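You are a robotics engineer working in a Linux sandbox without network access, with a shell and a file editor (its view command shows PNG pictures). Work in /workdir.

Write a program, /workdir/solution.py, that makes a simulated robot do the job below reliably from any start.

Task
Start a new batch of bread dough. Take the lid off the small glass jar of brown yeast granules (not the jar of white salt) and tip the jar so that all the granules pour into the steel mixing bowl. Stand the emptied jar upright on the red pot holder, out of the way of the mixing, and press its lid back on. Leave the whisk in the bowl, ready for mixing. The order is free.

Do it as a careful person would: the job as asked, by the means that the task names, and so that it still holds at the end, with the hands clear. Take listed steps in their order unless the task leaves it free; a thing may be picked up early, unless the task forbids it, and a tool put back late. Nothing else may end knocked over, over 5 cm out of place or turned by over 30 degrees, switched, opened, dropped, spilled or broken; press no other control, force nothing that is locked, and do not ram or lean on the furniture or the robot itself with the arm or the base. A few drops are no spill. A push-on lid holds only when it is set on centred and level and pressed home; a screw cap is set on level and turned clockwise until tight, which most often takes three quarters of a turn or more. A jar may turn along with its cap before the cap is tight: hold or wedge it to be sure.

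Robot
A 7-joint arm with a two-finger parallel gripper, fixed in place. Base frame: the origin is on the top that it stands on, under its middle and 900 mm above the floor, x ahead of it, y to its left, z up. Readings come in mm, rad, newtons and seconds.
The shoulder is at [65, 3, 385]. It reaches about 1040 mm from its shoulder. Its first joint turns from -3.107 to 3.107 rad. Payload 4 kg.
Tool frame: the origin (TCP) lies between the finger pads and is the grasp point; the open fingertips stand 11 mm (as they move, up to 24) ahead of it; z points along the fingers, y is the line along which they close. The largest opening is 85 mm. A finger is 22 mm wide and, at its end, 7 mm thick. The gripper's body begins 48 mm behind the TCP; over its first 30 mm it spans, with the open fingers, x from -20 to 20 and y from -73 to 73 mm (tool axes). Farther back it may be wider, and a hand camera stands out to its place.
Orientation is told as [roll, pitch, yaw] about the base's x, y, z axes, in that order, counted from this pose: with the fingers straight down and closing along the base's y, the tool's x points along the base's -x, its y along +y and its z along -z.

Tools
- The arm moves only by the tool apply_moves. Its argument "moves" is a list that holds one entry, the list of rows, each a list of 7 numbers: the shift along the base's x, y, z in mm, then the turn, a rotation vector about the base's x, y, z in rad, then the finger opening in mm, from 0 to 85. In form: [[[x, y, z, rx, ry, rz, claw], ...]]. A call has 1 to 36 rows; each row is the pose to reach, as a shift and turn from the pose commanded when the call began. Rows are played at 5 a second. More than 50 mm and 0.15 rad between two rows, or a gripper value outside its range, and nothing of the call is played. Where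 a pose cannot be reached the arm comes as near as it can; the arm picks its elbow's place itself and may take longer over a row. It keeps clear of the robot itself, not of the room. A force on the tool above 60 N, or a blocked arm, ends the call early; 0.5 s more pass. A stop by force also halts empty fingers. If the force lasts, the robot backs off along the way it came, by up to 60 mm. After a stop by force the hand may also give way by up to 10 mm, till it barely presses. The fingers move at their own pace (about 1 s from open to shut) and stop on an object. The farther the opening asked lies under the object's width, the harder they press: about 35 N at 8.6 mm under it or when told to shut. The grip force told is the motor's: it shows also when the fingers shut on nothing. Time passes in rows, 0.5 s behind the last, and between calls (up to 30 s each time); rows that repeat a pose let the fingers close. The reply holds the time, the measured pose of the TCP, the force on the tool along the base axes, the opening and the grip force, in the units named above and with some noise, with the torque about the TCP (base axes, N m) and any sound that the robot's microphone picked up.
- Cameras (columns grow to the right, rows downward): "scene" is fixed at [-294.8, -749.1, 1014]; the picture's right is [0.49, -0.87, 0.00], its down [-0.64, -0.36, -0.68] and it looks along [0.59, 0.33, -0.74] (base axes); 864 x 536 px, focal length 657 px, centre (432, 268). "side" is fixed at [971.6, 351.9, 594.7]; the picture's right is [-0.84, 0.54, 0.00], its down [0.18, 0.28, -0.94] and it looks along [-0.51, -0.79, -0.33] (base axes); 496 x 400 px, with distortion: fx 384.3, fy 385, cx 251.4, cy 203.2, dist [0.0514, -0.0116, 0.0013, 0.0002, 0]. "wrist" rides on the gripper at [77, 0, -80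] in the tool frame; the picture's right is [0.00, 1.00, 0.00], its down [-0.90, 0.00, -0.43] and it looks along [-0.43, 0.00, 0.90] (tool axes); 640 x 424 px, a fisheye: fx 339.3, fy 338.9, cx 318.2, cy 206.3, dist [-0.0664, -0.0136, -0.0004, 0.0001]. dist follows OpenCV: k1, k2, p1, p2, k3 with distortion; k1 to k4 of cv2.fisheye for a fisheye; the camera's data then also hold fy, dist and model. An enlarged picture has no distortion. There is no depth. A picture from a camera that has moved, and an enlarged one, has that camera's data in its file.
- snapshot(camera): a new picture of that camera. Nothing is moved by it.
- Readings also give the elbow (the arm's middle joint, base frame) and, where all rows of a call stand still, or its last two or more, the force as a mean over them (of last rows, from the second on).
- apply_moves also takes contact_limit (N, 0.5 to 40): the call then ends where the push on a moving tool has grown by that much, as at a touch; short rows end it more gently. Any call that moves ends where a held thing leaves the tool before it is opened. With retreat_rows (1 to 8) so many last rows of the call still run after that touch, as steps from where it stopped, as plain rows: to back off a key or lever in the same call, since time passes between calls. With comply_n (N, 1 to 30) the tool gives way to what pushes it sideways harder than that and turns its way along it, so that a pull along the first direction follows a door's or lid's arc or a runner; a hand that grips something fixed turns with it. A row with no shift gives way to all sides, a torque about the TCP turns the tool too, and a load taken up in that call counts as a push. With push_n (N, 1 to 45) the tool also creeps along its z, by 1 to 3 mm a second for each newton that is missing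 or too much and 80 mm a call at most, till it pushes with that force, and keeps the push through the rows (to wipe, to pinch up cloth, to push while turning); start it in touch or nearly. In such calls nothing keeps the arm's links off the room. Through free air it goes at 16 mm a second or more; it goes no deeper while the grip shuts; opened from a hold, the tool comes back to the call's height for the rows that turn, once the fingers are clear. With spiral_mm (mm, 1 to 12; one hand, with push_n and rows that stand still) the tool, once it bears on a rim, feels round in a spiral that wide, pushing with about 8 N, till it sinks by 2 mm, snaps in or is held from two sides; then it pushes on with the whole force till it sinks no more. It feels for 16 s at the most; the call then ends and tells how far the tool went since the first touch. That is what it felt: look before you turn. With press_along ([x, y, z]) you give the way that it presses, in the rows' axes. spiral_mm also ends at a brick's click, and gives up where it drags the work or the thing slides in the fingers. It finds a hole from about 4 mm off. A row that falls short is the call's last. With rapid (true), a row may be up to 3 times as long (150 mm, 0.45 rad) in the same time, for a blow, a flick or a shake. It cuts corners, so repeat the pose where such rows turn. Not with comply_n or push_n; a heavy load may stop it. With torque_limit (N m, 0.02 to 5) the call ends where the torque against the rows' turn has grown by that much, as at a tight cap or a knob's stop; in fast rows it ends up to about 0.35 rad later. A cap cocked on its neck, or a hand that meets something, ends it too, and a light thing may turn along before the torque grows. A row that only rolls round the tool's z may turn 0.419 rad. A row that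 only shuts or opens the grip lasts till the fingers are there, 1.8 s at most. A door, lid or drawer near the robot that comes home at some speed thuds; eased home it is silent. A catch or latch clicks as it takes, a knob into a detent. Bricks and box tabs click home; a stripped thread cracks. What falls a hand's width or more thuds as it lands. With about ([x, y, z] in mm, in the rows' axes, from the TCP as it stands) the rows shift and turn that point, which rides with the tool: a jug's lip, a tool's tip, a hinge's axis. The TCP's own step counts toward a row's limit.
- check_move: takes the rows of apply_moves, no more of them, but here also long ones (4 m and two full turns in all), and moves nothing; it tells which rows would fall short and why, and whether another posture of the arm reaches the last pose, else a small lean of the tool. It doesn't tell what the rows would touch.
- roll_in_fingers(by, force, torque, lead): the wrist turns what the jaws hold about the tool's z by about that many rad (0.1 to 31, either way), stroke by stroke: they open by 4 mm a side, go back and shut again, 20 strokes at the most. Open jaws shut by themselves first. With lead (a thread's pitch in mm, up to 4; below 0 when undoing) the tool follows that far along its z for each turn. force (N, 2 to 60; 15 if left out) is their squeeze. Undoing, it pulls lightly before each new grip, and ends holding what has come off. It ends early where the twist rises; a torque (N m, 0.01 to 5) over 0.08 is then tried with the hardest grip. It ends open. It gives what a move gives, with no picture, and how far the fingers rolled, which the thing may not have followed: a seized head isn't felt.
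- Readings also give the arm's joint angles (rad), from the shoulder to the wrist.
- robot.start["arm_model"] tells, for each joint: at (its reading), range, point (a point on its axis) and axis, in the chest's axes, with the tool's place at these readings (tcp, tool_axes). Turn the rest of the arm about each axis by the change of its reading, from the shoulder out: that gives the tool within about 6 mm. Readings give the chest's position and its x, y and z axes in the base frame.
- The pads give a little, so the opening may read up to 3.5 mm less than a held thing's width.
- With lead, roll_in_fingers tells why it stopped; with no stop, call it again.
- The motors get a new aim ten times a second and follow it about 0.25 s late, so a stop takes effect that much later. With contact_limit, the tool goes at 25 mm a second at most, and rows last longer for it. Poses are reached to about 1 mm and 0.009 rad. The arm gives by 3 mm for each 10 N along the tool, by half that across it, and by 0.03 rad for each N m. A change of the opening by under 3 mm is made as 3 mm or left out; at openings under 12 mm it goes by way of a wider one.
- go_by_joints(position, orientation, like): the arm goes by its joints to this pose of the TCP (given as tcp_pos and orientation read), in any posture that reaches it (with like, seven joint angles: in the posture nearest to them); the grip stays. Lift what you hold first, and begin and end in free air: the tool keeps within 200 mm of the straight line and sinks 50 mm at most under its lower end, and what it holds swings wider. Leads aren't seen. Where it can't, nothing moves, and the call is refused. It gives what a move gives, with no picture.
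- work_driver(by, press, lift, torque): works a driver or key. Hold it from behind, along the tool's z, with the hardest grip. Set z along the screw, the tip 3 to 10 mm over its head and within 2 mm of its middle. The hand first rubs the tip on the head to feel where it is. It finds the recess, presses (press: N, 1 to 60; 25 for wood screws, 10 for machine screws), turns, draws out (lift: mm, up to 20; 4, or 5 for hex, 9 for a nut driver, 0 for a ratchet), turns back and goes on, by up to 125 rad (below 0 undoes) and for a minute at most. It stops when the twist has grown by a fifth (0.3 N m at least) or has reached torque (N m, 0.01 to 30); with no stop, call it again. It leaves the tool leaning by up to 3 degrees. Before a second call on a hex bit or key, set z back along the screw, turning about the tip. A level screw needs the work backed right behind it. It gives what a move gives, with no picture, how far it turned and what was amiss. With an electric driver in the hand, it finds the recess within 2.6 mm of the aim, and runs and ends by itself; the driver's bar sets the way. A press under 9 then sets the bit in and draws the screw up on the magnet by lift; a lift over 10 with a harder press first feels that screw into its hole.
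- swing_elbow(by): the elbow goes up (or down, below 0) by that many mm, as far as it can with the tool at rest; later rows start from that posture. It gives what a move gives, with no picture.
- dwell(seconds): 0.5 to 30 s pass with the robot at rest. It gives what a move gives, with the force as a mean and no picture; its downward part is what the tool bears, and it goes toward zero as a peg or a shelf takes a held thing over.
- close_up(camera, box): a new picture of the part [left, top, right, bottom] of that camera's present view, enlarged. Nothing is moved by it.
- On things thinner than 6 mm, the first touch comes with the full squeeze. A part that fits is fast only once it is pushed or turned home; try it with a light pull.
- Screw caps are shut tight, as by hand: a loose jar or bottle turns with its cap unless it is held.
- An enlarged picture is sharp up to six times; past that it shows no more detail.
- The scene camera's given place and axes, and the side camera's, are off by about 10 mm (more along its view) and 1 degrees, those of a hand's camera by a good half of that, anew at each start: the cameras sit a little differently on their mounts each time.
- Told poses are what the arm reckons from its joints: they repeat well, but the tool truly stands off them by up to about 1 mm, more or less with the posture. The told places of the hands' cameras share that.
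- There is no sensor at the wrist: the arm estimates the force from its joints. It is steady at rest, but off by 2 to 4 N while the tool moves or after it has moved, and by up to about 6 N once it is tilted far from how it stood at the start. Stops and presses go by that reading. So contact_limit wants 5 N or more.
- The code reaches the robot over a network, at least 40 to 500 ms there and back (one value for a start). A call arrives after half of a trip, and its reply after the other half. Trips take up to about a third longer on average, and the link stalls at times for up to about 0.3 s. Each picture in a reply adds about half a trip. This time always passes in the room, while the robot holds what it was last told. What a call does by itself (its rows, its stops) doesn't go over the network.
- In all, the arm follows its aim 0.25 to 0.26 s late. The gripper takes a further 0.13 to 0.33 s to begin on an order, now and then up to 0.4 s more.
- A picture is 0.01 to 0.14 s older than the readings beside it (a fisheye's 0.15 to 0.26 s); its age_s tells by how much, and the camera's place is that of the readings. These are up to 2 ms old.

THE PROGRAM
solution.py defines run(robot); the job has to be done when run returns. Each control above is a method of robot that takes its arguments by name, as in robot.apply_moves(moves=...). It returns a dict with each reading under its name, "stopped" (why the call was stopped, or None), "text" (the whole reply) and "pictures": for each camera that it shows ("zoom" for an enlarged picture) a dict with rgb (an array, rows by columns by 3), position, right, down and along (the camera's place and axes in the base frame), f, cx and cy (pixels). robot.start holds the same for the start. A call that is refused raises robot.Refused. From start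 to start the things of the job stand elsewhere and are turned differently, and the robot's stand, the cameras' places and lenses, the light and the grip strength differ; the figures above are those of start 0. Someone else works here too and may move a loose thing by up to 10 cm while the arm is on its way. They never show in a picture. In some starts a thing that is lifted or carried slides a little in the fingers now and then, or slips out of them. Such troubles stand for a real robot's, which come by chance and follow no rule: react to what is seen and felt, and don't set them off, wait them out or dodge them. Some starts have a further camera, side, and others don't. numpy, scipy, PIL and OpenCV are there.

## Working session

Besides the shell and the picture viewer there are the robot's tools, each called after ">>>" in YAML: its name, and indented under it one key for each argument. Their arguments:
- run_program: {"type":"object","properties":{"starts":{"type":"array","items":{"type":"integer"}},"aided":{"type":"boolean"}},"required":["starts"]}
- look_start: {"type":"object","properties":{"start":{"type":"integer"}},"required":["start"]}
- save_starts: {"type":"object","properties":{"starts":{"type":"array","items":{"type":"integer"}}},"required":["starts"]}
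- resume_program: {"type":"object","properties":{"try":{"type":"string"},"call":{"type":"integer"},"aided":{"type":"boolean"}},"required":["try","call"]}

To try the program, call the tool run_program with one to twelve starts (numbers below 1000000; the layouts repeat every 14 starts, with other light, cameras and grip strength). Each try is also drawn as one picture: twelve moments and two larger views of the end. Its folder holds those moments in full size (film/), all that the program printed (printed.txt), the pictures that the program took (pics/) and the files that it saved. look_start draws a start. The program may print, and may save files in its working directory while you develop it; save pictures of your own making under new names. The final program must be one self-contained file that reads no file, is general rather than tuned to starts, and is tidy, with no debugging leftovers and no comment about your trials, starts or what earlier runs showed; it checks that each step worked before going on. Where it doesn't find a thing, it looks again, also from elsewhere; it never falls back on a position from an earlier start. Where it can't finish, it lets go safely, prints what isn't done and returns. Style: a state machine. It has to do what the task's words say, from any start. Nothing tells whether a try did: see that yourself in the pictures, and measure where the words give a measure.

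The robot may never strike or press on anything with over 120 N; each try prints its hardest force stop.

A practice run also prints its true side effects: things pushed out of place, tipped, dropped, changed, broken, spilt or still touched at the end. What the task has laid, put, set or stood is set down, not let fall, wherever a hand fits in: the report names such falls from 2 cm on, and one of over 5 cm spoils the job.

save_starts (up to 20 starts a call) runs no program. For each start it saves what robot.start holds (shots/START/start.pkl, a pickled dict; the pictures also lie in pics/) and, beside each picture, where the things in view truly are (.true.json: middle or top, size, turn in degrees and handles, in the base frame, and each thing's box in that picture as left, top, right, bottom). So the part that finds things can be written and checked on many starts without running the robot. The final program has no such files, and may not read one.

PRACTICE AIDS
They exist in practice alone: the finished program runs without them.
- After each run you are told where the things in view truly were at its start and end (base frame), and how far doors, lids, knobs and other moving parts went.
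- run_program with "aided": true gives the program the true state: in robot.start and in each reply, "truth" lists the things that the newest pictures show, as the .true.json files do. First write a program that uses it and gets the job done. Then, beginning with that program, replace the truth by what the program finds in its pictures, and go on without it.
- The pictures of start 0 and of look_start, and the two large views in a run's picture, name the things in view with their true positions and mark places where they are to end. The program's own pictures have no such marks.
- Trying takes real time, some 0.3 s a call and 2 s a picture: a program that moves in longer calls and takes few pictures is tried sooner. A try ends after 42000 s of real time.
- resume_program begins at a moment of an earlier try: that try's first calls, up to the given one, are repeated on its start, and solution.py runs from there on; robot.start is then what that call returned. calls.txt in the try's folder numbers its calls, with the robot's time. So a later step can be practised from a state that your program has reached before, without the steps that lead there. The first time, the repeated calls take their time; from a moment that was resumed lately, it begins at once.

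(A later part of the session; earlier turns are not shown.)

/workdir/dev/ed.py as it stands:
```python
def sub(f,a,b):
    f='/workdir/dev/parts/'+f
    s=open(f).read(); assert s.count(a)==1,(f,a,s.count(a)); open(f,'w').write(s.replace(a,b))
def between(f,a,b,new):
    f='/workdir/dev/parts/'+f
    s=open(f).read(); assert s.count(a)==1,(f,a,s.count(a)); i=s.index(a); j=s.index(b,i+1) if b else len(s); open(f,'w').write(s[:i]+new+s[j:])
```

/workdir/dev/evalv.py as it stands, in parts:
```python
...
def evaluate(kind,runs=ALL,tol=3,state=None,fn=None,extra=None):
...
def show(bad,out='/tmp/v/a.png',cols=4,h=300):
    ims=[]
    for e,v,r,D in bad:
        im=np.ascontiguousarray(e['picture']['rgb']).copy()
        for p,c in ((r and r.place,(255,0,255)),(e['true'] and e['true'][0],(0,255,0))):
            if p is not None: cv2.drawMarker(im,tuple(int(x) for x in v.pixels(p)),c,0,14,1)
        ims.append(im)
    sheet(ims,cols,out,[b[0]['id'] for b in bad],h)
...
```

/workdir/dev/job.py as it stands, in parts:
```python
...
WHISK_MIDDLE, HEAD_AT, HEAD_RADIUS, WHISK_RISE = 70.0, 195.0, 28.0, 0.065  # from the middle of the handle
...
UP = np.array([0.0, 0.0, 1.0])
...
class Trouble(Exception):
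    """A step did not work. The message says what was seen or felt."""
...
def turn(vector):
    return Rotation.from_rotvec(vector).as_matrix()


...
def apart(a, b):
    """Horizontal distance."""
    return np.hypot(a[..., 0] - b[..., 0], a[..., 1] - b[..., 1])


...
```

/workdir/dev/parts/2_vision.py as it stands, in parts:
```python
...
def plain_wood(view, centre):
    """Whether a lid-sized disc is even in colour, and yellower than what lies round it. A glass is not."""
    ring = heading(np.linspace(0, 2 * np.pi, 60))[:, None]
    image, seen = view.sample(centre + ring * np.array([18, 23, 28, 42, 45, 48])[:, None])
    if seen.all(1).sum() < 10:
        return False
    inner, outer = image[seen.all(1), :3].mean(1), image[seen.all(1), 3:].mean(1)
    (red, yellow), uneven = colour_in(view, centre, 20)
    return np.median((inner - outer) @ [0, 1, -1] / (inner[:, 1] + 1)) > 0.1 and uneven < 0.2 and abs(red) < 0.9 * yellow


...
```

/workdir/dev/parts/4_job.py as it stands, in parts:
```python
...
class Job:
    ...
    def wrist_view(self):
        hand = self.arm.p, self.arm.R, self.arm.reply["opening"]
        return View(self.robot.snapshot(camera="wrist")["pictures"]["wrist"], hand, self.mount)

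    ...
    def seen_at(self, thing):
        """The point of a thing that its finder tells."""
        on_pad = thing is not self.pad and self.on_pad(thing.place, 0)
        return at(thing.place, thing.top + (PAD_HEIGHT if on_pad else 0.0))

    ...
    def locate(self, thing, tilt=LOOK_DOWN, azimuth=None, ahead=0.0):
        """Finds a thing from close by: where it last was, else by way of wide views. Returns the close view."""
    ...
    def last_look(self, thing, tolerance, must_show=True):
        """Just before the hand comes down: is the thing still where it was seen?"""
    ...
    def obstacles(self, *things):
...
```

```bash
cd /workdir; sed -n 1,300p dev/parts/4_job.py
```

```text
# ---------------------------------------------------------------- the arm

@dataclass(eq=False)
class Thing:
    name: str
    find: object  # find(view, centre, reach) gives a Sighting or None
    top: float  # the height at which it is seen
    distance: float  # of the camera for a close look
    width: float = 0.0  # between the fingers
    place: np.ndarray = None
    azimuth: float = 0.0


class Arm:
    """Moves in absolute poses, and what the hand feels and hears."""

    def __init__(self, robot):
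        self.robot, self.reply = robot, robot.start
        self.grip = OPEN
        self.held = self.taken_at = None
        self.sounds = ""

    @property
    def p(self):
        return np.array(self.reply["tcp_pos"], float)

    @property
    def R(self):
        return Rotation.from_euler("xyz", self.reply["orientation"]).as_matrix() @ ZERO_POSE

    @property
    def azimuth(self):
        return np.arctan2(self.R[0, 1], -self.R[1, 1])

    def note(self, reply):
        self.reply = reply
        self.sounds += " ".join(part for part in reply["text"].splitlines() if part.startswith("heard"))
        if self.held and (reply["opening"] < self.held.width - 9 or "left the tool" in (reply["stopped"] or "")):
            lost, self.held = self.held, None
            lost.place = self.p
            raise Trouble(f"the {lost.name} has left the fingers")

    def play(self, poses, hold=0, may_touch=False, **options):
        """Follows poses. A stop is trouble unless a touch is expected."""
        for first in range(0, len(poses), 22):
            rows = [[*(p - self.p), *turn_between(self.R, R), self.grip] for p, R in poses[first:first + 22]]
            rows += rows[-1:] * (hold if first + 22 >= len(poses) else 0)
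            self.note(self.robot.apply_moves(moves=[np.array(rows).tolist()], **options))
            if self.reply["stopped"] and may_touch:
                return
            if self.reply["stopped"]:
                raise Trouble(f"the arm was stopped: {self.reply['stopped']}")

    def straight(self, p, R=None, step=35.0, **options):
        self.play(line(self.p, self.R, p, self.R if R is None else R, step, 0.11), **options)

    def lower(self, p, R, limit):
        """Goes slowly to a pose, but no further than a touch. Returns how far above the pose it ends."""
        self.straight(p, R, step=4.0, hold=1, may_touch=True, contact_limit=limit)
        return self.p[2] - p[2]

    def rise(self, z=TRAVEL_HEIGHT):
        if self.p[2] < z - 5:
            self.straight(lifted(self.p, self.R, min(z, self.p[2] + 70)), step=20.0)
        if self.p[2] < z - 5:
            self.straight(lifted(self.p, self.R, z))

    def go(self, p, R, over=TRAVEL_HEIGHT, like=None):
        """Goes to a pose in free air: directly if that is a short hop, else over all that is on the counter.

        An empty hand travels by the joints, which brings the arm into a known posture (like, if given).
        """
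        turns_far = not self.held and np.linalg.norm(turn_between(self.R, R)) > 0.4
        if like is not None or turns_far or apart(p, self.p) > 150 or min(p[2], self.p[2]) < over - 85:
            self.rise(over)
            top = lifted(p, R, over)
            if self.held or not self.jump(top, R, best_posture([(top, R)])[0] if like is None else like):
                self.play(arc(self.p, self.R, top, R, 30.0, 0.1))
        self.play(arc(self.p, self.R, p, R, 30.0, 0.1), hold=2)
        if np.linalg.norm(p - self.p) > 15:
            raise Trouble("the arm fell short of its aim")

    def come_over(self, p, R, later=()):
        """Goes to a pose above a grip, in the posture that suits that and the later poses."""
        self.go(p, R, like=best_posture([(p, R), *later])[0])

    def jump(self, p, R, like):
        orientation = Rotation.from_matrix(R @ ZERO_POSE.T).as_euler("xyz").tolist()
        try:
            self.note(self.robot.go_by_joints(position=p.tolist(), orientation=orientation, like=like.tolist()))
        except self.robot.Refused:
            return False
        return True

    def fingers(self, opening):
        self.grip, self.held = opening, None
        self.play([(self.p, self.R)], hold=2)

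    def take(self, thing):
        self.fingers(SHUT)
        if abs(self.reply["opening"] - thing.width) > 5:
            raise Trouble(f"the fingers shut to {self.reply['opening']:.0f} mm, not to {thing.width:.0f}")
        self.held, self.taken_at = thing, (self.p, self.R)

    def let_go(self):
        """Opens, and draws the fingers clear without brushing what they held."""
        self.fingers(OPEN if self.reply["opening"] > 30 else WHISK_OPENING)
        self.straight(self.p + 45 * UP - 20 * self.R[:, 2], step=12.0)

    def put_back(self):
        p, R = self.taken_at
        if apart(p, self.p) > 10:
            self.go(lifted(p, R, p[2] + 70), R)
        self.straight(p + (JAR_SLIDE + 6) * UP, R, step=25.0)
        self.lower(p - 4 * UP, R, 6)
        self.let_go()


# ---------------------------------------------------------------- the job

class Job:
    TRIES = 5
    # After trouble in a state: where to go on if the hand is empty, and where if the state is given up.
    # With its thing still in the hand, a state is tried again.
    AFTER_TROUBLE = {
        "survey": ("survey", "finish"),
        "calibrate": ("calibrate", "open_jar"),
        "open_jar": ("inspect_jar", "pick_whisk"),
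        "park_lid": ("inspect_jar", "pick_whisk"),
        "inspect_jar": ("inspect_jar", "pick_whisk"),
        "grip_jar": ("grip_jar", "pick_whisk"),
        "pour": ("grip_jar", "pick_whisk"),
        "stand_jar": ("check_jar", "pick_whisk"),
        "check_jar": ("check_jar", "pick_whisk"),
        "fetch_lid": ("fetch_lid", "pick_whisk"),
        "set_lid": ("inspect_lid", "pick_whisk"),
        "inspect_lid": ("inspect_lid", "pick_whisk"),
        "press_lid": ("inspect_lid", "pick_whisk"),
        "pick_whisk": ("pick_whisk", "finish"),
        "lay_whisk_nearer": ("pick_whisk", "finish"),
        "place_whisk": ("check_whisk", "finish"),
        "check_whisk": ("pick_whisk", "finish"),
    }
    GOALS = {
        "poured": "the yeast is not all in the bowl",
        "stood": "the jar does not stand on the pot holder",
        "closed": "the lid is not pressed back on",
        "whisk": "the whisk is not in the bowl",
    }
    # Length (mm) and added tilt of the quick lift that frees the lid, for one try after another.
    FLICKS = ((100, 0.0), (112, 0.12), (92, -0.1), (125, 0.2))

    def __init__(self, robot):
        self.robot, self.arm = robot, Arm(robot)
        self.state = "survey"
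        self.mount = np.zeros(6)
        self.azimuth = 0.0  # in which the work lies
        self.closed_jar = Thing("yeast jar", find_closed_jar, CLOSED_HEIGHT, 200)
        self.jar = Thing("open jar", find_open_jar, JAR_HEIGHT, 210, 2 * JAR_RADIUS)
        self.lid = Thing("lid", find_lid, LID_HEIGHT, 240, 2 * LID_RADIUS)
        self.bowl = Thing("bowl", find_bowl, BOWL_HEIGHT, 290)
        self.pad = Thing("pot holder", find_pad, PAD_HEIGHT, 340)
        self.whisk = Thing("whisk", find_whisk, HANDLE_HEIGHT + 4, 330, 2 * HANDLE_RADIUS)
        self.free = self.jar_in_hand = self.lid_in_hand = self.whisk_goal = None
        self.flicks = cycle(self.FLICKS)
        self.done = set()
        self.visits, self.failures = Counter(), Counter()

    def run(self):
        while self.state != "finish":
            self.visits[self.state] += 1
            try:
                if self.visits[self.state] > 2 * self.TRIES:
                    raise Trouble("it does not get any further")
                self.state = getattr(self, self.state)()
            except (Trouble, self.robot.Refused) as trouble:
                print(f"{self.state}: {trouble}")
                self.state = self.recover()
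        self.get_clear(put_back=True, height=330)
        undone = [text for goal, text in self.GOALS.items() if goal not in self.done]
        print("Not done: " + "; ".join(undone) + "." if undone else "The job is done.")

    def recover(self):
        self.failures[self.state] += 1
        again, instead = self.AFTER_TROUBLE[self.state]
        give_up = self.failures[self.state] >= self.TRIES
        self.get_clear(put_back=give_up or self.state in ("open_jar", "lay_whisk_nearer", "place_whisk"))
        if self.arm.held:
            return "finish" if give_up else self.state
        return instead if give_up else again

    def get_clear(self, put_back, height=TRAVEL_HEIGHT):
        """Brings the hand up into free air, and open unless it is to keep what it holds."""
        arm = self.arm
        for _ in range(2):
            try:
                if arm.held and put_back:
                    arm.put_back()
                elif not arm.held and arm.grip == SHUT:
                    arm.let_go()
                arm.rise(height)
                if not arm.held and arm.grip != OPEN:
                    arm.fingers(OPEN)
                return
            except (Trouble, self.robot.Refused) as trouble:
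                print(f"on the way back: {trouble}")

    # ------------------------------------------------------------ looking

    def scene_view(self):
        return View(self.robot.snapshot(camera="scene")["pictures"]["scene"])

    def wrist_view(self):
        hand = self.arm.p, self.arm.R, self.arm.reply["opening"]
        return View(self.robot.snapshot(camera="wrist")["pictures"]["wrist"], hand, self.mount)

    def enlarged(self, view, point, half=55):
        return View(self.robot.close_up(camera="wrist", box=view.box(point, half))["pictures"]["zoom"], view.hand, self.mount)

    def look(self, target, distance, tilt=LOOK_DOWN, azimuth=None, swing=0.0, ahead=0.0):
        """A wrist picture of a target, which shows so far ahead of the middle, clear of what is held."""
        p, R = viewpoint(target, distance, tilt, swing + (polar(target)[1] if azimuth is None else azimuth))
        self.arm.go(p - ahead * np.cross(UP, R[:, 1]), R)
        return self.wrist_view()

    def overview(self, tilt=LOOK_DOWN, offset=0.0):
        return self.look(at(SHOULDER + 660 * heading(self.azimuth + offset), 0), 600, tilt)

    def wide_views(self, tilt=LOOK_DOWN):
        yield self.overview(tilt)
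        yield self.scene_view()
        for offset in (-0.45, 0.45, -1.1, 1.1):
            yield self.overview(tilt, offset)

    def seen_at(self, thing):
        """The point of a thing that its finder tells."""
        on_pad = thing is not self.pad and self.on_pad(thing.place, 0)
        return at(thing.place, thing.top + (PAD_HEIGHT if on_pad else 0.0))

    def on_pad(self, place, margin):
        if self.pad.place is None:
            return False
        return np.abs((place - self.pad.place) @ turn(self.pad.azimuth * UP))[:2].max() < PAD_SIDE / 2 - margin

    def spot(self, thing, view, centre=None, reach=130.0):
        """Looks for a thing in a view, round a centre or anywhere, and notes where it is."""
        if centre is None:
            centre, reach = at(SHOULDER + 450 * heading(self.azimuth), thing.top), 750.0
        found = thing.find(view, centre, reach)
        if found:
            thing.place, thing.azimuth = found.place, found.azimuth
        return found is not None

    def locate(self, thing, tilt=LOOK_DOWN, azimuth=None, ahead=0.0):
        """Finds a thing from close by: where it last was, else by way of wide views. Returns the close view."""
        wide = self.wide_views(tilt)
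        misses = 0
        for _ in range(12):
            if thing.place is not None and misses < 2:
                aim = self.seen_at(thing)
                view = self.look(aim, thing.distance + 70 * misses, tilt, azimuth, 0.5 * misses, ahead)
                if not self.spot(thing, view, aim):
                    misses += 1
                elif apart(thing.place, aim) < 0.08 * thing.distance and aim[2] == self.seen_at(thing)[2]:
                    return view
            elif any(self.spot(thing, view) for view in wide):
                misses = 0
            else:
                break
        raise Trouble(f"the {thing.name} is not to be seen")

    def last_look(self, thing, tolerance, must_show=True):
        """Just before the hand comes down: is the thing still where it was seen?"""
        aim, azimuth = self.seen_at(thing), thing.azimuth
        if self.failures[self.state] > 2:
            return
        if not self.spot(thing, self.wrist_view(), aim):
            if must_show:
                raise Trouble(f"the {thing.name} is not under the hand")
        elif apart(thing.place, aim) > tolerance or (thing is self.whisk and abs(wrap(thing.azimuth - azimuth)) > 0.12):
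            raise Trouble(f"the {thing.name} is {apart(thing.place, aim):.0f} mm from where it was seen")
        thing.place, thing.azimuth = aim, azimuth

    def obstacles(self, *things):
        posts = []
        for thing in things:
            if thing is self.whisk and thing.place is not None:
                posts += self.lying_whisk().posts()
            elif thing.place is not None:
                posts.append((thing.place, LID_RADIUS + 2, self.seen_at(thing)[2] + (LID_FLANGE if thing is self.jar else 0)))
        return Obstacles(self.bowl.place, tuple(posts))

    def lying_whisk(self):
        return Whisk(self.whisk.place - WHISK_MIDDLE * heading(self.whisk.azimuth), self.whisk.azimuth)

    def map_free_wood(self, view, *things):
        posts = self.obstacles(*things).posts + ((self.bowl.place, BOWL_RADIUS, 0), (self.pad.place, PAD_SIDE / 2, 0))
        self.free = FreeWood(view, self.closed_jar.place, posts)
```

```bash
cd /workdir; sed -n 300,580p dev/parts/4_job.py
```

```text
        self.free = FreeWood(view, self.closed_jar.place, posts)

    # ------------------------------------------------------------ states: getting to know the scene

    def survey(self):
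        scene = self.scene_view()
        for thing in (self.bowl, self.pad):
            if self.spot(thing, scene):
                self.azimuth = polar(thing.place)[1]
                break
        missing = [self.closed_jar, self.bowl, self.pad, self.whisk]
        for view in self.wide_views():
            missing = [thing for thing in missing if not self.spot(thing, view)]
            if all(thing is self.whisk for thing in missing):
                self.azimuth = polar(self.closed_jar.place)[1]
                self.map_free_wood(view, self.closed_jar, self.whisk)
                return "calibrate"
        raise Trouble("not to be seen: " + ", ".join(thing.name for thing in missing))

    def calibrate(self):
        """A slanting look shows what the jar holds. Its lid, seen in several ways, shows how the camera really sits."""
        self.locate(self.closed_jar, SIDE_GRIP)
        lid = self.seen_at(self.closed_jar)
        measures = []
        for distance, tilt, swing in ((200, 0.75, 0), (200, LOOK_DOWN, -1.2), (380, LOOK_DOWN, 0), (200, LOOK_DOWN, 1.2)):
            aim = lid + distance * np.tan(tilt - LOOK_DOWN) * heading(self.azimuth)
            view = self.enlarged(self.look(aim, distance, tilt, swing=swing), lid)
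            found = find_lid(view, lid, 18.0)
            if not found:
                raise Trouble("the lid is no longer where it was")
            measures.append((view, found.place))
        mount, misfit = fit_mount(measures, lid)
        if misfit > 2.0:
            raise Trouble(f"the views of the lid disagree by {misfit:.1f} mm")
        self.mount = mount
        return "open_jar"

    # ------------------------------------------------------------ states: opening and pouring

    def open_jar(self):
        """The jar is too light to stay down in a slow pull, so the lid is lifted quickly."""
        arm = self.arm
        self.locate(self.closed_jar)
        lid = self.seen_at(self.closed_jar)
        length, lean = next(self.flicks)
        tilt = np.clip((polar(lid)[0] - FLICK_RADIUS) / HAND, -0.1, 0.55) + lean
        azimuth, _ = plan_upright(lid, tilt, self.obstacles())
        R = hand_axes(azimuth, tilt)
        p = lid - 7 * UP - 12 * R[:, 2]
        arm.come_over(p + 70 * UP, R)
        arm.straight(p + 26 * UP, R, hold=2)
        self.last_look(self.closed_jar, 4.0)
        if arm.lower(p, R, 8) > 4:
            raise Trouble("the fingers met something above the lid's edge")
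        arm.take(self.lid)
        self.jar.place = lid
        arm.straight(arm.p + length * UP, step=150.0, hold=2, rapid=True)
        if "pop" not in arm.sounds:
            raise Trouble("the lid has not come off")
        return "park_lid"

    def park_lid(self):
        arm = self.arm
        tilt = np.arcsin(arm.taken_at[1][2, 0])
        if self.failures["park_lid"]:
            self.map_free_wood(self.overview(), self.jar, self.whisk)
        spot, azimuth = plan_parking(self.free, self.jar.place, tilt, self.obstacles(self.jar, self.whisk), arm.azimuth)
        R = hand_axes(azimuth, tilt)
        p = at(spot, LID_HEIGHT - 7) - 12 * R[:, 2]
        arm.go(at(p, 190), R)
        arm.straight(p + 18 * UP, R, step=25.0)
        if arm.lower(p - 5 * UP, R, 6) > 18:
            raise Trouble("something lies where the lid was to go")
        arm.let_go()
        self.lid.place = spot
        return "grip_jar"

    def inspect_jar(self):
        """After trouble with the lid: is it on the jar or off it?"""
        top = self.seen_at(self.closed_jar)
        view = self.look(top, 260)
        if self.spot(self.closed_jar, view, top) or not self.spot(self.jar, view, top - LID_FLANGE * UP):
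            return "open_jar"
        self.spot(self.lid, view, at(top, LID_HEIGHT), 200.0)
        return "grip_jar"

    def grip_jar(self):
        arm = self.arm
        self.locate(self.jar)
        foot = self.seen_at(self.jar) - JAR_HEIGHT * UP
        azimuth, _ = plan_upright(foot + 40 * UP, SIDE_GRIP, self.obstacles(self.lid, self.whisk))
        R = hand_axes(azimuth, SIDE_GRIP)
        p = foot + 39 * UP - 2 * R[:, 2]
        arm.come_over(p + 125 * UP - 25 * heading(azimuth), R)
        arm.straight(p + 58 * UP - 20 * heading(azimuth), R, hold=2)
        self.last_look(self.jar, 6.0)
        if arm.lower(p, R, 8) > 5:
            raise Trouble("the fingers met something above the jar's side")
        arm.take(self.jar)
        self.jar_in_hand = R.T @ (foot - arm.p), R.T
        self.done.discard("stood")
        return "stand_jar" if "poured" in self.done else "pour"

    def pour(self):
        arm = self.arm
        self.locate(self.bowl, SIDE_GRIP)
        poses = plan_pour(self.bowl.place, *self.jar_in_hand)
        start, upright = poses[0]
        arm.go(at(self.bowl.place - 100 * heading(polar(start)[1]), TRAVEL_HEIGHT), upright)
        self.last_look(self.bowl, 15.0, must_show=False)
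        arm.straight(at(start, max(start[2], TRAVEL_HEIGHT)), upright, step=25.0)
        arm.straight(start, upright, step=15.0)
        try:
            arm.play(poses[1:], hold=6)
        finally:
            if arm.held:
                reached = np.argmin([np.linalg.norm(turn_between(arm.R, R)) for _, R in poses])
                arm.play(poses[reached::-2] + poses[:1])
        self.done.add("poured")
        return "stand_jar"

    # ------------------------------------------------------------ states: putting the jar away

    def stand_jar(self):
        arm = self.arm
        self.locate(self.pad, SIDE_GRIP, plan_upright(at(self.pad.place, 52), SIDE_GRIP, self.obstacles())[0], ahead=30.0)
        spot, azimuth = plan_standing(self.pad.place, self.obstacles(self.lid), arm.azimuth)
        R = hand_axes(azimuth, SIDE_GRIP)
        p = spot - R @ self.jar_in_hand[0]
        arm.go(at(p, 200), R)
        arm.straight(p + (JAR_SLIDE + 12) * UP, R, step=25.0, hold=2)
        self.last_look(self.pad, 25.0, must_show=False)
        if arm.lower(p - 16 * UP, R, 6) > JAR_SLIDE + 22:
            raise Trouble("something lies on the pot holder")
        arm.let_go()
        self.jar.place = spot
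        return "check_jar"

    def check_jar(self):
        view = self.locate(self.jar)
        self.spot(self.pad, view, self.seen_at(self.pad))
        rim = self.seen_at(self.jar)
        if not self.on_pad(rim, JAR_RADIUS):
            print("The jar stands beside the pot holder or on its edge.")
            return "grip_jar"
        self.done.add("stood")
        if granules_left(self.enlarged(view, rim), rim):
            print("There are still granules in the jar.")
            self.done.discard("poured")
            if self.visits["pour"] < 3:
                return "grip_jar"
        return "fetch_lid"

    def fetch_lid(self):
        arm = self.arm
        self.locate(self.lid)
        top = self.seen_at(self.lid)
        azimuth, _ = plan_upright(top + 8 * UP, LOOK_DOWN, self.obstacles(self.jar, self.whisk))
        R = hand_axes(azimuth, LOOK_DOWN)
        p = top + (tip_drop(R, 2 * LID_RADIUS) - LID_FLANGE + 2.5) * UP - heading(azimuth)
        arm.go(at(p, 160), R)
        arm.straight(p + 22 * UP, R, step=25.0, hold=2)
        self.last_look(self.lid, 4.0)
        if arm.lower(p, R, 8) > 4:
            raise Trouble("the fingers met something above the lid's edge")
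        arm.take(self.lid)
        self.lid_in_hand = R.T @ (top - arm.p)
        return "set_lid"

    def set_lid(self):
        arm = self.arm
        azimuth, _ = plan_upright(at(self.jar.place, 110), LOOK_DOWN, self.obstacles(), arm.azimuth)
        view = self.locate(self.jar, azimuth=azimuth, ahead=55.0)
        rim = self.seen_at(self.jar)
        self.spot(self.jar, self.enlarged(view, rim), rim, 8.0)
        found = find_lid(view, arm.p + arm.R @ self.lid_in_hand, 12.0)
        if not found:
            arm.put_back()
            raise Trouble("the lid has shifted in the fingers")
        R = hand_axes(azimuth, LOOK_DOWN)
        p = self.seen_at(self.jar) + LID_FLANGE * UP - R @ arm.R.T @ (found.place - arm.p)
        arm.go(p + 50 * UP, R)
        arm.straight(p + 18 * UP, R, step=12.0, hold=2)
        arm.sounds = ""
        if arm.lower(p - 3 * UP, R, 8) > 9:
            raise Trouble("the lid rests on the jar's rim")
        arm.let_go()
        return "inspect_lid"

    def inspect_lid(self):
        """Is the lid in the jar's mouth?"""
        top = self.seen_at(self.jar) + LID_FLANGE * UP
        found = find_lid(self.look(top, 200), top, 130.0)
        if not found:
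            return "fetch_lid"
        self.lid.place = found.place
        return "press_lid"

    def press_lid(self):
        arm = self.arm
        azimuth, _ = plan_upright(at(self.lid.place, 125), LOOK_DOWN, self.obstacles(), arm.azimuth)
        R = hand_axes(azimuth, LOOK_DOWN)
        p = at(self.lid.place, self.seen_at(self.jar)[2] + LID_FLANGE + tip_drop(R, SHUT))
        arm.go(p + 35 * UP, R)
        arm.fingers(SHUT)
        arm.straight(p + 10 * UP, R)
        arm.lower(p - 18 * UP, R, 28 if self.failures["press_lid"] == 0 else 40)
        arm.straight(p + 40 * UP, R, step=15.0)
        arm.fingers(OPEN)
        if "snap" not in arm.sounds:
            raise Trouble("the lid has not snapped in")
        self.done.add("closed")
        return "pick_whisk"

    # ------------------------------------------------------------ states: the whisk

    def pick_whisk(self):
        arm = self.arm
        self.map_free_wood(self.overview(), self.jar, self.lid)
        self.locate(self.bowl)
        self.locate(self.whisk)
        whisk, obstacles = self.lying_whisk(), self.obstacles(self.jar)
        grips = whisk_grips(whisk, obstacles)
        state, plans = "place_whisk", [plan for grip in grips if (plan := plan_whisk_in_bowl(grip, obstacles))]
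        if not plans:
            state, plans = "lay_whisk_nearer", plan_whisk_nearer(grips[:10], whisk, self.free, obstacles)
        if not plans:
            raise Trouble("there is no way to take the whisk to the bowl")
        _, grip, *self.whisk_goal = sorted(plans, key=lambda plan: -plan[0])[self.failures[state] // 2 % len(plans)]
        arm.go(lifted(grip.p, grip.R, 160), grip.R, like=grip.way_to(*self.whisk_goal)[0])
        arm.straight(grip.p + 70 * UP, grip.R, step=25.0)
        arm.straight(grip.p + 40 * UP, grip.R, step=15.0, hold=2)
        self.last_look(self.whisk, 6.0)
        arm.fingers(WHISK_OPENING)
        if arm.lower(grip.p, grip.R, 8) > 5:
            raise Trouble("the fingers met something above the whisk's handle")
        arm.take(self.whisk)
        return state

    def lay_whisk_nearer(self):
        """A far bowl is reached only with an upright grip, which the arm manages only close by."""
        arm = self.arm
        p, R = self.whisk_goal
        arm.go(lifted(p, R, 160), R)
        arm.straight(p + 20 * UP, R, step=25.0)
        if arm.lower(p - 2 * UP, R, 6) > 20:
            raise Trouble("something lies where the whisk was to go")
        arm.let_go()
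        arm.rise(165)
        arm.fingers(OPEN)
        self.whisk.place = p
        return "pick_whisk"

    def place_whisk(self):
        arm = self.arm
        p, R = self.whisk_goal
        arm.go(lifted(p, R, p[2] + WHISK_LIFT), R, over=p[2] + WHISK_LIFT)
        self.last_look(self.bowl, 15.0, must_show=False)
        arm.straight(p + 110 * UP, R, step=20.0)
        arm.straight(p + 30 * UP, R, step=15.0)
        if arm.lower(p, R, 7) > 20:
            raise Trouble("the whisk or the hand met something above the bowl")
        arm.fingers(WHISK_OPENING)
        arm.straight(arm.p + 10 * UP - 40 * R[:, 2], step=10.0)
        arm.rise(300)
        arm.fingers(OPEN)
        return "check_whisk"

    def check_whisk(self):
        if not whisk_in_bowl(self.locate(self.bowl), self.seen_at(self.bowl)):
            raise Trouble("the whisk is not seen in the bowl")
        self.done.add("whisk")
        return "finish"


def run(robot):
    Job(robot).run()
```

```bash
cd /workdir; cat dev/aided.py; cat dev/build.sh dev/ed.py; cat dev/evalv.py; cat dev/tr.py; ls runs | tail -30; df -h /workdir | tail -1
```

```text
# practice wrapper: finders answered from the truth, every look logged
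import sys,pickle,os,time
sys.path.insert(0,'/workdir/dev')
import importlib, job as J
importlib.reload(J)
import numpy as np
np.set_printoptions(precision=1,suppress=True,linewidth=170)
USE_TRUTH=True
class Spy:
    def __init__(s,r): s.r=r; s.start=r.start; s.Refused=r.Refused; s.T={t['name']:t for t in r.start.get('truth',[])}; s.n=0
    def __getattr__(s,k):
        f=getattr(s.r,k)
        def g(**kw):
            s.n+=1
            r=f(**kw)
            if r.get('pictures'):
                for t in r.get('truth',[]): s.T[t['name']]=t
                for p in r['pictures'].values(): p['truth']=dict(s.T); p['fresh']=[t['name'] for t in r.get('truth',[])]; p['call']=s.n
            elif r['stopped'] or 'heard' in r['text']:
                st=r['stopped'] or ''; h=' '.join(x for x in r['text'].split('\n') if 'heard' in x); print(f"[{s.n} z{r['tcp_pos'][2]} {h}]",end=' ') if 'as much as was asked' in st or not st else print('\n  !!',s.n,k,r['tcp_pos'],r['contact_force'],r['opening'],st[:160],h)
            return r
        return g
def lid_top(T):
    j=T['dried yeast jar']['centre']
    if 'lid' in T: c=T['lid']['centre']; return np.array([c[0],c[1],c[2]+13.])
    return np.array([j[0],j[1],90.])
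def run(robot):
    spy=Spy(robot); log=[]
    def true(kind,T,centre,reach):
        if kind=='find_pad': t=T['pot holder']; return J.Sighting(J.at(t['centre'],12),np.radians(t['yaw']))
        if kind=='find_bowl': return J.Sighting(J.at(T['steel mixing bowl']['centre'],125))
        if kind=='find_whisk':
            t=T['whisk']; a=np.radians(t['yaw']); return J.Sighting(np.array(t['handles'][0])+70*J.heading(a),a)
        if kind in('find_lid','find_closed_jar'):
            p=lid_top(T) if kind=='find_lid' or 'pop' in job.arm.sounds else J.at(T['dried yeast jar']['centre'],90)
            return J.Sighting(p) if abs(p[2]-centre[2])<14 else None
        c=T['dried yeast jar']['centre']; return J.Sighting(J.at(c,c[2]+37))
    def patch(kind):
        real=getattr(J,kind)
        def f(view,centre,reach):
            T=view.picture['truth']; t=true(kind,T,centre,reach)
            log.append(dict(kind=kind,state=job.state,picture=view.picture,hand=view.hand,centre=centre,reach=reach,true=t and (t.place,t.azimuth),tcp=job.arm.p,mount=job.mount))
            if USE_TRUTH: return t
            r=real(view,centre,reach)
            if (r is None)!=(t is None) or (r and J.apart(r.place,t.place)>(2.2 if reach<200 and kind not in('find_pad','find_bowl','find_whisk') else 15)): print('   DIFF',view.picture['call'],job.state,kind,reach,r,t)
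            return r
        setattr(J,kind,f)
    for k in 'find_pad find_bowl find_lid find_closed_jar find_open_jar find_whisk'.split(): patch(k)
    def patch2(kind,answer):
        real=getattr(J,kind)
        def f(view,*a):
            log.append(dict(kind=kind,state=job.state,picture=view.picture,hand=view.hand,args=a,mount=job.mount)); return answer(view.picture['truth']) if USE_TRUTH else real(view,*a)
        setattr(J,kind,f)
    patch2('granules_left',lambda T:False); patch2('whisk_in_bowl',lambda T:T['whisk']['centre'][2]>50)
    job=J.Job(spy)
    def wrap(name):
        f=getattr(job,name)
        def g():
            print(name[:9],end=' ')
            return f()
        setattr(job,name,g)
    for name in job.AFTER_TROUBLE: wrap(name)
    try: job.run()
    finally: pickle.dump(log,open('log.pkl','wb')); print('mount',job.mount*[1,1,1,57.3,57.3,57.3])
#!/bin/sh
cd /workdir/dev; { cat parts/1_model.py; echo; echo; cat parts/2_vision.py parts/3_planning.py parts/4_job.py; } > job.py; python3 -c "import job"
def sub(f,a,b):
    f='/workdir/dev/parts/'+f
    s=open(f).read(); assert s.count(a)==1,(f,a,s.count(a)); open(f,'w').write(s.replace(a,b))
def between(f,a,b,new):
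    f='/workdir/dev/parts/'+f
    s=open(f).read(); assert s.count(a)==1,(f,a,s.count(a)); i=s.index(a); j=s.index(b,i+1) if b else len(s); open(f,'w').write(s[:i]+new+s[j:])
from ds import *
from job import *
import job, time, collections
M=pickle.load(open('/tmp/mounts.pkl','rb'))
def view_of(e):
    if np.abs(e['mount']).max()>0.5: return View(e['picture'],hand_of(e),e['mount'])
    raw=e['state'] in('survey','calibrate') or hand_of(e) is None
    return View(e['picture'],hand_of(e),np.zeros(6) if raw else M[e['run']])
def evaluate(kind,runs=ALL,tol=3,state=None,fn=None,extra=None):
    S=collections.defaultdict(list); bad=[]
    for e in entries(kind,state,runs):
        v=view_of(e); job.DEBUG.clear(); t0=time.time(); r=(fn or getattr(job,kind))(v,e['centre'],e['reach']); dt=time.time()-t0
        sc=100*job.DEBUG[0][0] if job.DEBUG and np.ndim(job.DEBUG[0][0])==0 else 0
        t=e['true']; key=(e['state'],e['reach'],'scene' if v.hand is None else int(round((v.origin[2]-e['centre'][2])/50)*50))
        if r is None or t is None:
            S[key].append((np.nan,)*3+(dt,sc) if (r is None)!=(t is None) else (0,0,0,dt,sc))
            if (r is None)!=(t is None): bad.append((e,v,r,list(job.DEBUG)))
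            continue
        d=apart(r.place,t[0]); per=np.pi/2 if kind=='find_pad' else 2*np.pi
        S[key].append((d,r.place[2]-t[0][2],np.degrees((r.azimuth-t[1]+per/2)%per-per/2),dt,sc))
        if d>(tol if not v.doubt else 30): bad.append((e,v,r,list(job.DEBUG)))
    for k,a in sorted(S.items(),key=str):
        a=np.array(a); ok=a[~np.isnan(a[:,0])]
        print(k,'n',len(a),'miss',len(a)-len(ok),*(('xy',np.percentile(ok[:,0],[50,90,100]),'z',np.percentile(ok[:,1],[0,50,100]),'az',np.percentile(ok[:,2],[0,50,100])) if len(ok) else ()),'t',round(a[:,3].max(),1),'score',np.percentile(a[:,4],[0,10,50]))
    for e,v,r,D in bad[:14]: print('  BAD',e['id'],e['state'],r and r.place,e['true'] and e['true'][0],*[np.hstack([x*100 if np.ndim(x)==0 else x for x in d]) for d in D[:1]])
    return bad
def show(bad,out='/tmp/v/a.png',cols=4,h=300):
    ims=[]
    for e,v,r,D in bad:
        im=np.ascontiguousarray(e['picture']['rgb']).copy()
        for p,c in ((r and r.place,(255,0,255)),(e['true'] and e['true'][0],(0,255,0))):
            if p is not None: cv2.drawMarker(im,tuple(int(x) for x in v.pixels(p)),c,0,14,1)
        ims.append(im)
    sheet(ims,cols,out,[b[0]['id'] for b in bad],h)
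def scores(kind,runs=ALL,state=None,tol=10):
    S=collections.defaultdict(list)
    for e in entries(kind,state,runs):
        v=view_of(e); job.DEBUG.clear(); r=getattr(job,kind)(v,e['centre'],e['reach'])
        key=(e['state'],e['reach'],'scene' if v.hand is None else int(round((v.origin[2]-e['centre'][2])/50)*50))
        S[key].append(job.DEBUG[0][0] if job.DEBUG else 0)
    for k,a in sorted(S.items(),key=str): print(k,np.round(np.percentile(a,[0,10,50,100])*100))
import sys,pickle,numpy as np
np.set_printoptions(precision=1,suppress=True,linewidth=170)
log=pickle.load(open(f'/workdir/runs/{sys.argv[1]}/log.pkl','rb')); last=None
for e in log:
    p=e['picture']
    if p['call']==last: continue
    last=p['call']; T=p['truth']
    if len(sys.argv)>2 and not int(sys.argv[2])<=last<=int(sys.argv[3]): continue
    print(last,e['state'],e.get('tcp'),*[f"{n[-5:]}{T[n]['centre']}t{T[n]['tilt']}y{T[n]['yaw']:.0f}" for n in ('dried yeast jar','lid','whisk','steel mixing bowl') if n in p['fresh']])
020_start98
020_start99
021_start100
022_start104
023_start105
024_start100
024_start102
024_start104
024_start105
024_start109
024_start110
024_start111
024_start98
025_start102
026_start105
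027_start100
027_start104
027_start105
027_start107
027_start108
027_start110
027_start111
027_start112
027_start99
028_start100
028_start104
028_start105
028_start110
028_start111
028_start99
/dev/vda        252G  3.3G   78G   5% /
```

```bash
cd /workdir/dev; cat > /tmp/e1.py <<'EOF'
from ed import *
sub('2_vision.py','uneven < 0.2 and abs(red)','uneven < 0.3 and abs(red)')
between('4_job.py','    def last_look(','    def obstacles(','''    def last_look(self, thing, tolerance, must_show=True):
        """Just before the hand comes down: is the thing still where it was seen?"""
        aim = self.seen_at(thing)
        if self.failures[self.state] > 2:
            return
        found = thing.find(self.wrist_view(), aim, 45.0 if must_show else 130.0)
        if not found and must_show:
            raise Trouble(f"the {thing.name} is not under the hand")
        if found:
            along, across, _ = (found.place - aim) @ turn(thing.azimuth * UP)
            if thing is self.whisk:
                along, across = along / 6, across - WHISK_MIDDLE * np.sin(found.azimuth - thing.azimuth)
            if np.hypot(along, across) > tolerance:
                thing.place, thing.azimuth = found.place, found.azimuth
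                raise Trouble(f"the {thing.name} is {apart(found.place, aim):.0f} mm from where it was seen")

''')
sub('4_job.py','''        self.locate(self.whisk)
''','''        self.locate(self.whisk, ahead=50.0)
''')
sub('4_job.py','''        if not plans:
            raise Trouble("there is no way to take the whisk to the bowl")''','''        if not plans:
            self.whisk.place = None
            raise Trouble("there is no way to take the whisk to the bowl")''')
sub('4_job.py','self.last_look(self.whisk, 6.0)','self.last_look(self.whisk, 7.0)')
EOF
PYTHONPATH=. python3 /tmp/e1.py; sh build.sh; cat > /tmp/t.py <<'EOF'
from evalv import *
b=evaluate('find_bowl',tol=6)
show(b[:12]) if b else None
EOF
PYTHONPATH=. timeout 500 python3 /tmp/t.py
```

```text
Traceback (most recent call last):
  File "/tmp/t.py", line 1, in <module>
    from evalv import *
  File "/workdir/dev/evalv.py", line 1, in <module>
    from ds import *
  File "/workdir/dev/ds.py", line 1, in <module>
    import pickle,glob,numpy as np,cv2,sys
ModuleNotFoundError: No module named 'cv2'
```

```bash
cd /workdir; sed -i 's/^USE_TRUTH=True/USE_TRUTH=False/' dev/aided.py; sed -i "s/else 15)): print/else (22 if reach<200 else 45))): print/" dev/aided.py; cp dev/aided.py solution.py; grep -n "DIFF" solution.py
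```

```text
45:            if (r is None)!=(t is None) or (r and J.apart(r.place,t.place)>(2.2 if reach<200 and kind not in('find_pad','find_bowl','find_whisk') else (22 if reach<200 else 45))): print('   DIFF',view.picture['call'],job.state,kind,reach,r,t)
```

>>> run_program:
  starts: [113,114,115,116]
  aided: true

```text
start 113: the program ran to its end; ended at 364 s after 174 calls; force stops 0; side effects: none; picture: runs/029_start113/film.png
truly, at the start (base frame, mm): dried yeast jar middle [700.0, 0.0, 37.0], turned 180.0 degrees; steel mixing bowl middle [971.0, 57.0, 63.0], turned -179.0 degrees; pot holder middle [342.0, 34.0, 6.0], turned 110.0 degrees; whisk middle [745.0, -230.0, 27.0], turned 180.0 degrees
truly, at the end (base frame, mm): dried yeast jar middle [357.0, 36.0, 47.0], turned 143.0 degrees; steel mixing bowl middle [969.0, 60.0, 63.0], turned -177.0 degrees; pot holder middle [342.0, 34.0, 6.0], turned 110.0 degrees; whisk middle [980.0, 27.0, 105.0], turned 117.0 degrees; kitchen scale tare button middle [936.0, -167.0, 19.0], slid to -0.0 (shut 0.0, open 2.0); kitchen scale middle [995.0, -250.0, 9.0], turned -177.0 degrees
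truly, parts that move: middle bench cupboard drawer slides from 0 (shut) to 475 (open) mm: 0 at the start, 0 to 0 on the way, 0 at the end; kitchen scale tare button slides from 0 (shut) to 2 (open) mm: -0 at the start, -0 to -0 on the way, -0 at the end; top left bench unit drawer slides from 0 (shut) to 475 (open) mm: 0 at the start, 0 to 0 on the way, 0 at the end; dial turns from 0 (shut) to 355 (open) degrees: 0 at the start, 0 to 0 on the way, 0 at the end; second left bench unit drawer slides from 0 (shut) to 475 (open) mm: 0 at the start, 0 to 0 on the way, 0 at the end
survey calibrate    DIFF 7 calibrate find_closed_jar 130.0 Sighting(place=array([708.8,  -2.2,  85.5]), azimuth=0.0) Sighting(place=array([700.,   0.,  90.]), azimuth=0.0)
   DIFF 10 calibrate find_lid 18.0 Sighting(place=array([705.7,  -1.9,  83.6]), azimuth=0.0) Sighting(place=array([700.,   0.,  90.]), azimuth=0.0)
   DIFF 15 calibrate find_lid 18.0 Sighting(place=array([701.3,  -5.7,  81.9]), azimuth=0.0) Sighting(place=array([700.,   0.,  90.]), azimuth=0.0)
   DIFF 20 calibrate find_lid 18.0 Sighting(place=array([704.3,  -3.3,  80.9]), azimuth=0.0) Sighting(place=array([700.,   0.,  90.]), azimuth=0.0)
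   DIFF 24 calibrate find_lid 18.0 Sighting(place=array([702.3,   2.4,  82. ]), azimuth=0.0) Sighting(place=array([700.,   0.,  90.]), azimuth=0.0)
open_jar [36 z194.8 heard: pop] park_lid [39 z30.4 ] grip_jar pour 
  !! 56 apply_moves [684.4, -1.9, 110.3] [5.1, -1.1, -2.5] 41.6 stopped in row 4: the held thing left the tool; the commanded pose is now the measured one 
pour: the open jar has left the fingers
grip_jar pour stand_jar [93 z62.3 ] check_jar fetch_lid set_lid [119 z122.2 ] set_lid: the lid rests on the jar's rim
set_lid [127 z122.2 ] inspect_l press_lid [137 z126.5 heard: snap] pick_whis place_whi    DIFF 162 place_whisk find_bowl 130.0 None Sighting(place=array([971.,  57., 125.]), azimuth=0.0)
check_whi The job is done.
mount [-0.3  1.  -8.7  0.4 -0.   0.2]

start 114: the program ran to its end; ended at 330 s after 151 calls; force stops 0; side effects: none; picture: runs/029_start114/film.png
truly, at the start (base frame, mm): dried yeast jar middle [700.0, 0.0, 37.0], turned 180.0 degrees; steel mixing bowl middle [992.0, 42.0, 63.0], turned -101.0 degrees; pot holder middle [293.0, -5.0, 6.0], turned -93.0 degrees; whisk middle [745.0, -230.0, 27.0], turned 180.0 degrees; lid middle [700.0, 0.0, 77.0], turned 180.0 degrees
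truly, at the end (base frame, mm): dried yeast jar middle [280.0, -2.0, 47.0], turned 109.0 degrees; steel mixing bowl middle [992.0, 42.0, 63.0], turned -100.0 degrees; pot holder middle [293.0, -5.0, 6.0], turned -93.0 degrees; whisk middle [1005.0, 10.0, 106.0], turned 118.0 degrees; kitchen scale tare button middle [936.0, -167.0, 19.0], slid to -0.0 (shut 0.0, open 2.0); kitchen scale middle [995.0, -250.0, 9.0], turned -177.0 degrees
truly, parts that move: middle bench cupboard drawer slides from 0 (shut) to 475 (open) mm: 0 at the start, 0 to 0 on the way, 0 at the end; kitchen scale tare button slides from 0 (shut) to 2 (open) mm: -0 at the start, -0 to -0 on the way, -0 at the end; top left bench unit drawer slides from 0 (shut) to 475 (open) mm: 0 at the start, 0 to 0 on the way, 0 at the end; dial turns from 0 (shut) to 355 (open) degrees: 0 at the start, 0 to 0 on the way, 0 at the end; second left bench unit drawer slides from 0 (shut) to 475 (open) mm: 0 at the start, 0 to 0 on the way, 0 at the end
survey    DIFF 4 survey find_pad 750.0 None Sighting(place=array([293.,  -5.,  12.]), azimuth=np.float64(-1.6231562043547265))
   DIFF 5 survey find_pad 750.0 Sighting(place=array([233. ,  17.6,  12. ]), azimuth=np.float64(1.4835298641951802)) Sighting(place=array([293.,  -5.,  12.]), azimuth=np.float64(-1.6231562043547265))
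calibrate    DIFF 8 calibrate find_closed_jar 130.0 Sighting(place=array([710.6,  -4. ,  76.3]), azimuth=0.0) Sighting(place=array([700.,   0.,  90.]), azimuth=0.0)
   DIFF 11 calibrate find_lid 18.0 Sighting(place=array([704.1,  -4.5,  73.7]), azimuth=0.0) Sighting(place=array([700.,   0.,  90.]), azimuth=0.0)
   DIFF 16 calibrate find_lid 18.0 Sighting(place=array([696.5,  -3.5,  73.1]), azimuth=0.0) Sighting(place=array([700.,   0.,  90.]), azimuth=0.0)
   DIFF 21 calibrate find_lid 18.0 Sighting(place=array([700.8,  -5.4,  72.7]), azimuth=0.0) Sighting(place=array([700.,   0.,  90.]), azimuth=0.0)
   DIFF 25 calibrate find_lid 18.0 Sighting(place=array([702.4,  -1.3,  73.1]), azimuth=0.0) Sighting(place=array([700.,   0.,  90.]), azimuth=0.0)
open_jar [37 z194.9 heard: pop] park_lid [40 z30.6 ] grip_jar    DIFF 52 grip_jar find_open_jar 45.0 Sighting(place=array([686.4,  -1.2,  74. ]), azimuth=0.0) Sighting(place=array([689.,  -1.,  74.]), azimuth=0.0)
pour stand_jar [80 z51.5 ] check_jar    DIFF 87 check_jar find_open_jar 130.0 Sighting(place=array([277.7,  -1.4,  86. ]), azimuth=0.0) Sighting(place=array([280.,  -2.,  84.]), azimuth=0.0)
fetch_lid set_lid [106 z110.8 ] inspect_l press_lid [114 z126.4 heard: snap] pick_whis place_whi    DIFF 139 place_whisk find_bowl 130.0 None Sighting(place=array([992.,  42., 125.]), azimuth=0.0)
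check_whi The job is done.
mount [  7.4  -2.2 -14.7   0.2  -0.3   0.2]

start 115: the program ran to its end; ended at 336 s after 167 calls; force stops 0; side effects: none; picture: runs/029_start115/film.png
truly, at the start (base frame, mm): dried yeast jar middle [650.0, 0.0, 37.0], turned 180.0 degrees; steel mixing bowl middle [900.0, -10.0, 63.0], turned -180.0 degrees; pot holder middle [392.0, 30.0, 6.0], turned -156.0 degrees; whisk middle [695.0, -229.0, 27.0], turned 180.0 degrees; lid middle [650.0, 0.0, 77.0], turned 180.0 degrees
truly, at the end (base frame, mm): dried yeast jar middle [387.0, 44.0, 47.0], turned 119.0 degrees; steel mixing bowl middle [898.0, -12.0, 63.0], turned -180.0 degrees; pot holder middle [392.0, 30.0, 6.0], turned -156.0 degrees; whisk middle [929.0, 28.0, 101.0], turned -130.0 degrees; kitchen scale middle [945.0, -250.0, 9.0], turned -177.0 degrees
truly, parts that move: middle bench cupboard drawer slides from 0 (shut) to 475 (open) mm: 0 at the start, 0 to 0 on the way, 0 at the end; kitchen scale tare button slides from 0 (shut) to 2 (open) mm: -0 at the start, -0 to -0 on the way, -0 at the end; top left bench unit drawer slides from 0 (shut) to 475 (open) mm: 0 at the start, 0 to 0 on the way, 0 at the end; dial turns from 0 (shut) to 355 (open) degrees: 0 at the start, 0 to 0 on the way, 0 at the end; second left bench unit drawer slides from 0 (shut) to 475 (open) mm: 0 at the start, 0 to 0 on the way, 0 at the end
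survey    DIFF 4 survey find_whisk 750.0 Sighting(place=array([989.6, 133.9,  18. ]), azimuth=np.float64(-0.10224003023367662)) Sighting(place=array([ 705., -227.,   14.]), azimuth=np.float64(3.141592653589793))
calibrate    DIFF 17 calibrate find_lid 18.0 Sighting(place=array([648.1,  -2.3,  91.8]), azimuth=0.0) Sighting(place=array([650.,   0.,  90.]), azimuth=0.0)
   DIFF 22 calibrate find_lid 18.0 Sighting(place=array([649.2,  -3.1,  91.5]), azimuth=0.0) Sighting(place=array([650.,   0.,  90.]), azimuth=0.0)
open_jar [38 z195.7 heard: pop] park_lid [41 z30.8 ] grip_jar    DIFF 53 grip_jar find_open_jar 45.0 Sighting(place=array([636.2,   1.1,  74. ]), azimuth=0.0) Sighting(place=array([639.,   2.,  74.]), azimuth=0.0)
pour stand_jar [79 z51.9 ] check_jar fetch_lid set_lid [105 z110.9 ] inspect_l press_lid [117 z126.3 heard: snap] pick_whis    DIFF 128 pick_whisk find_whisk 130.0 Sighting(place=array([873.2, 116.8,  18. ]), azimuth=np.float64(3.169072117837998)) Sighting(place=array([ 705., -227.,   14.]), azimuth=np.float64(3.141592653589793))
   DIFF 130 pick_whisk find_whisk 130.0 Sighting(place=array([857.4, 115.9,  18. ]), azimuth=np.float64(3.168353956377317)) Sighting(place=array([ 705., -227.,   14.]), azimuth=np.float64(3.141592653589793))
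pick_whisk: there is no way to take the whisk to the bowl
pick_whis place_whi    DIFF 155 place_whisk find_bowl 130.0 None Sighting(place=array([900., -10., 125.]), azimuth=0.0)
check_whi The job is done.
mount [-3.1 -0.1  0.7  0.4  0.3  0.1]

start 116: the program ran to its end; ended at 307 s after 150 calls; force stops 0; side effects: none; picture: runs/029_start116/film.png
truly, at the start (base frame, mm): dried yeast jar middle [700.0, 0.0, 37.0], turned 180.0 degrees; steel mixing bowl middle [950.0, -10.0, 63.0], turned 180.0 degrees; pot holder middle [423.0, 21.0, 6.0], turned -147.0 degrees; whisk middle [745.0, -230.0, 27.0], turned 180.0 degrees; dough ball middle [381.0, -347.0, 28.0]; glass baking dish middle [375.0, -381.0, 32.0], turned 83.0 degrees; dough ball middle [439.0, -351.0, 25.0]; dough ball middle [388.0, -416.0, 27.0]; dough ball middle [321.0, -402.0, 28.0]; plastic dough tub middle [583.0, -418.0, 63.0], turned 72.0 degrees; dough ball middle [366.0, -488.0, 27.0]; terry towel middle [412.0, -382.0, 3.0], its own corners [[738.0, -271.0, 7.0], [140.0, -235.0, 5.0], [97.0, -504.0, 6.0], [694.0, -541.0, 3.0]], 100% lying open; dough ball middle [418.0, -499.0, 25.0]; dough ball middle [302.0, -474.0, 27.0]; bread dough middle [569.0, -421.0, 21.0]
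truly, at the end (base frame, mm): dried yeast jar middle [416.0, 32.0, 47.0], turned 146.0 degrees; steel mixing bowl middle [950.0, -10.0, 63.0], turned 180.0 degrees; pot holder middle [423.0, 21.0, 6.0], turned -147.0 degrees; whisk middle [993.0, -12.0, 103.0], turned 179.0 degrees; kitchen scale tare button middle [936.0, -167.0, 19.0], slid to -0.0 (shut 0.0, open 2.0); kitchen scale middle [995.0, -250.0, 9.0], turned -177.0 degrees
truly, parts that move: middle bench cupboard drawer slides from 0 (shut) to 475 (open) mm: 0 at the start, 0 to 0 on the way, 0 at the end; kitchen scale tare button slides from 0 (shut) to 2 (open) mm: -0 at the start, -0 to -0 on the way, -0 at the end; top left bench unit drawer slides from 0 (shut) to 475 (open) mm: 0 at the start, 0 to 0 on the way, 0 at the end; dial turns from 0 (shut) to 355 (open) degrees: 0 at the start, 0 to 0 on the way, 0 at the end; second left bench unit drawer slides from 0 (shut) to 475 (open) mm: 0 at the start, 0 to 0 on the way, 0 at the end
survey calibrate    DIFF 7 calibrate find_closed_jar 130.0 Sighting(place=array([707.5,   4.7,  83.7]), azimuth=0.0) Sighting(place=array([700.,   0.,  90.]), azimuth=0.0)
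   DIFF 10 calibrate find_lid 18.0 Sighting(place=array([704. ,   5. ,  82.5]), azimuth=0.0) Sighting(place=array([700.,   0.,  90.]), azimuth=0.0)
   DIFF 15 calibrate find_lid 18.0 Sighting(place=array([704.4,   0.3,  81.9]), azimuth=0.0) Sighting(place=array([700.,   0.,  90.]), azimuth=0.0)
   DIFF 20 calibrate find_lid 18.0 Sighting(place=array([703.6,   4.7,  81.5]), azimuth=0.0) Sighting(place=array([700.,   0.,  90.]), azimuth=0.0)
   DIFF 24 calibrate find_lid 18.0 Sighting(place=array([698.2,   4.1,  82.3]), azimuth=0.0) Sighting(place=array([700.,   0.,  90.]), azimuth=0.0)
open_jar [36 z195.1 heard: pop] park_lid [39 z30.2 ] grip_jar pour stand_jar [77 z51.1 ] check_jar fetch_lid set_lid inspect_l press_lid [113 z126.6 heard: snap] pick_whis place_whi    DIFF 138 place_whisk find_bowl 130.0 None Sighting(place=array([950., -10., 125.]), azimuth=0.0)
check_whi The job is done.
mount [ 2.9  2.9 -7.   0.1 -0.4 -0.4]
```

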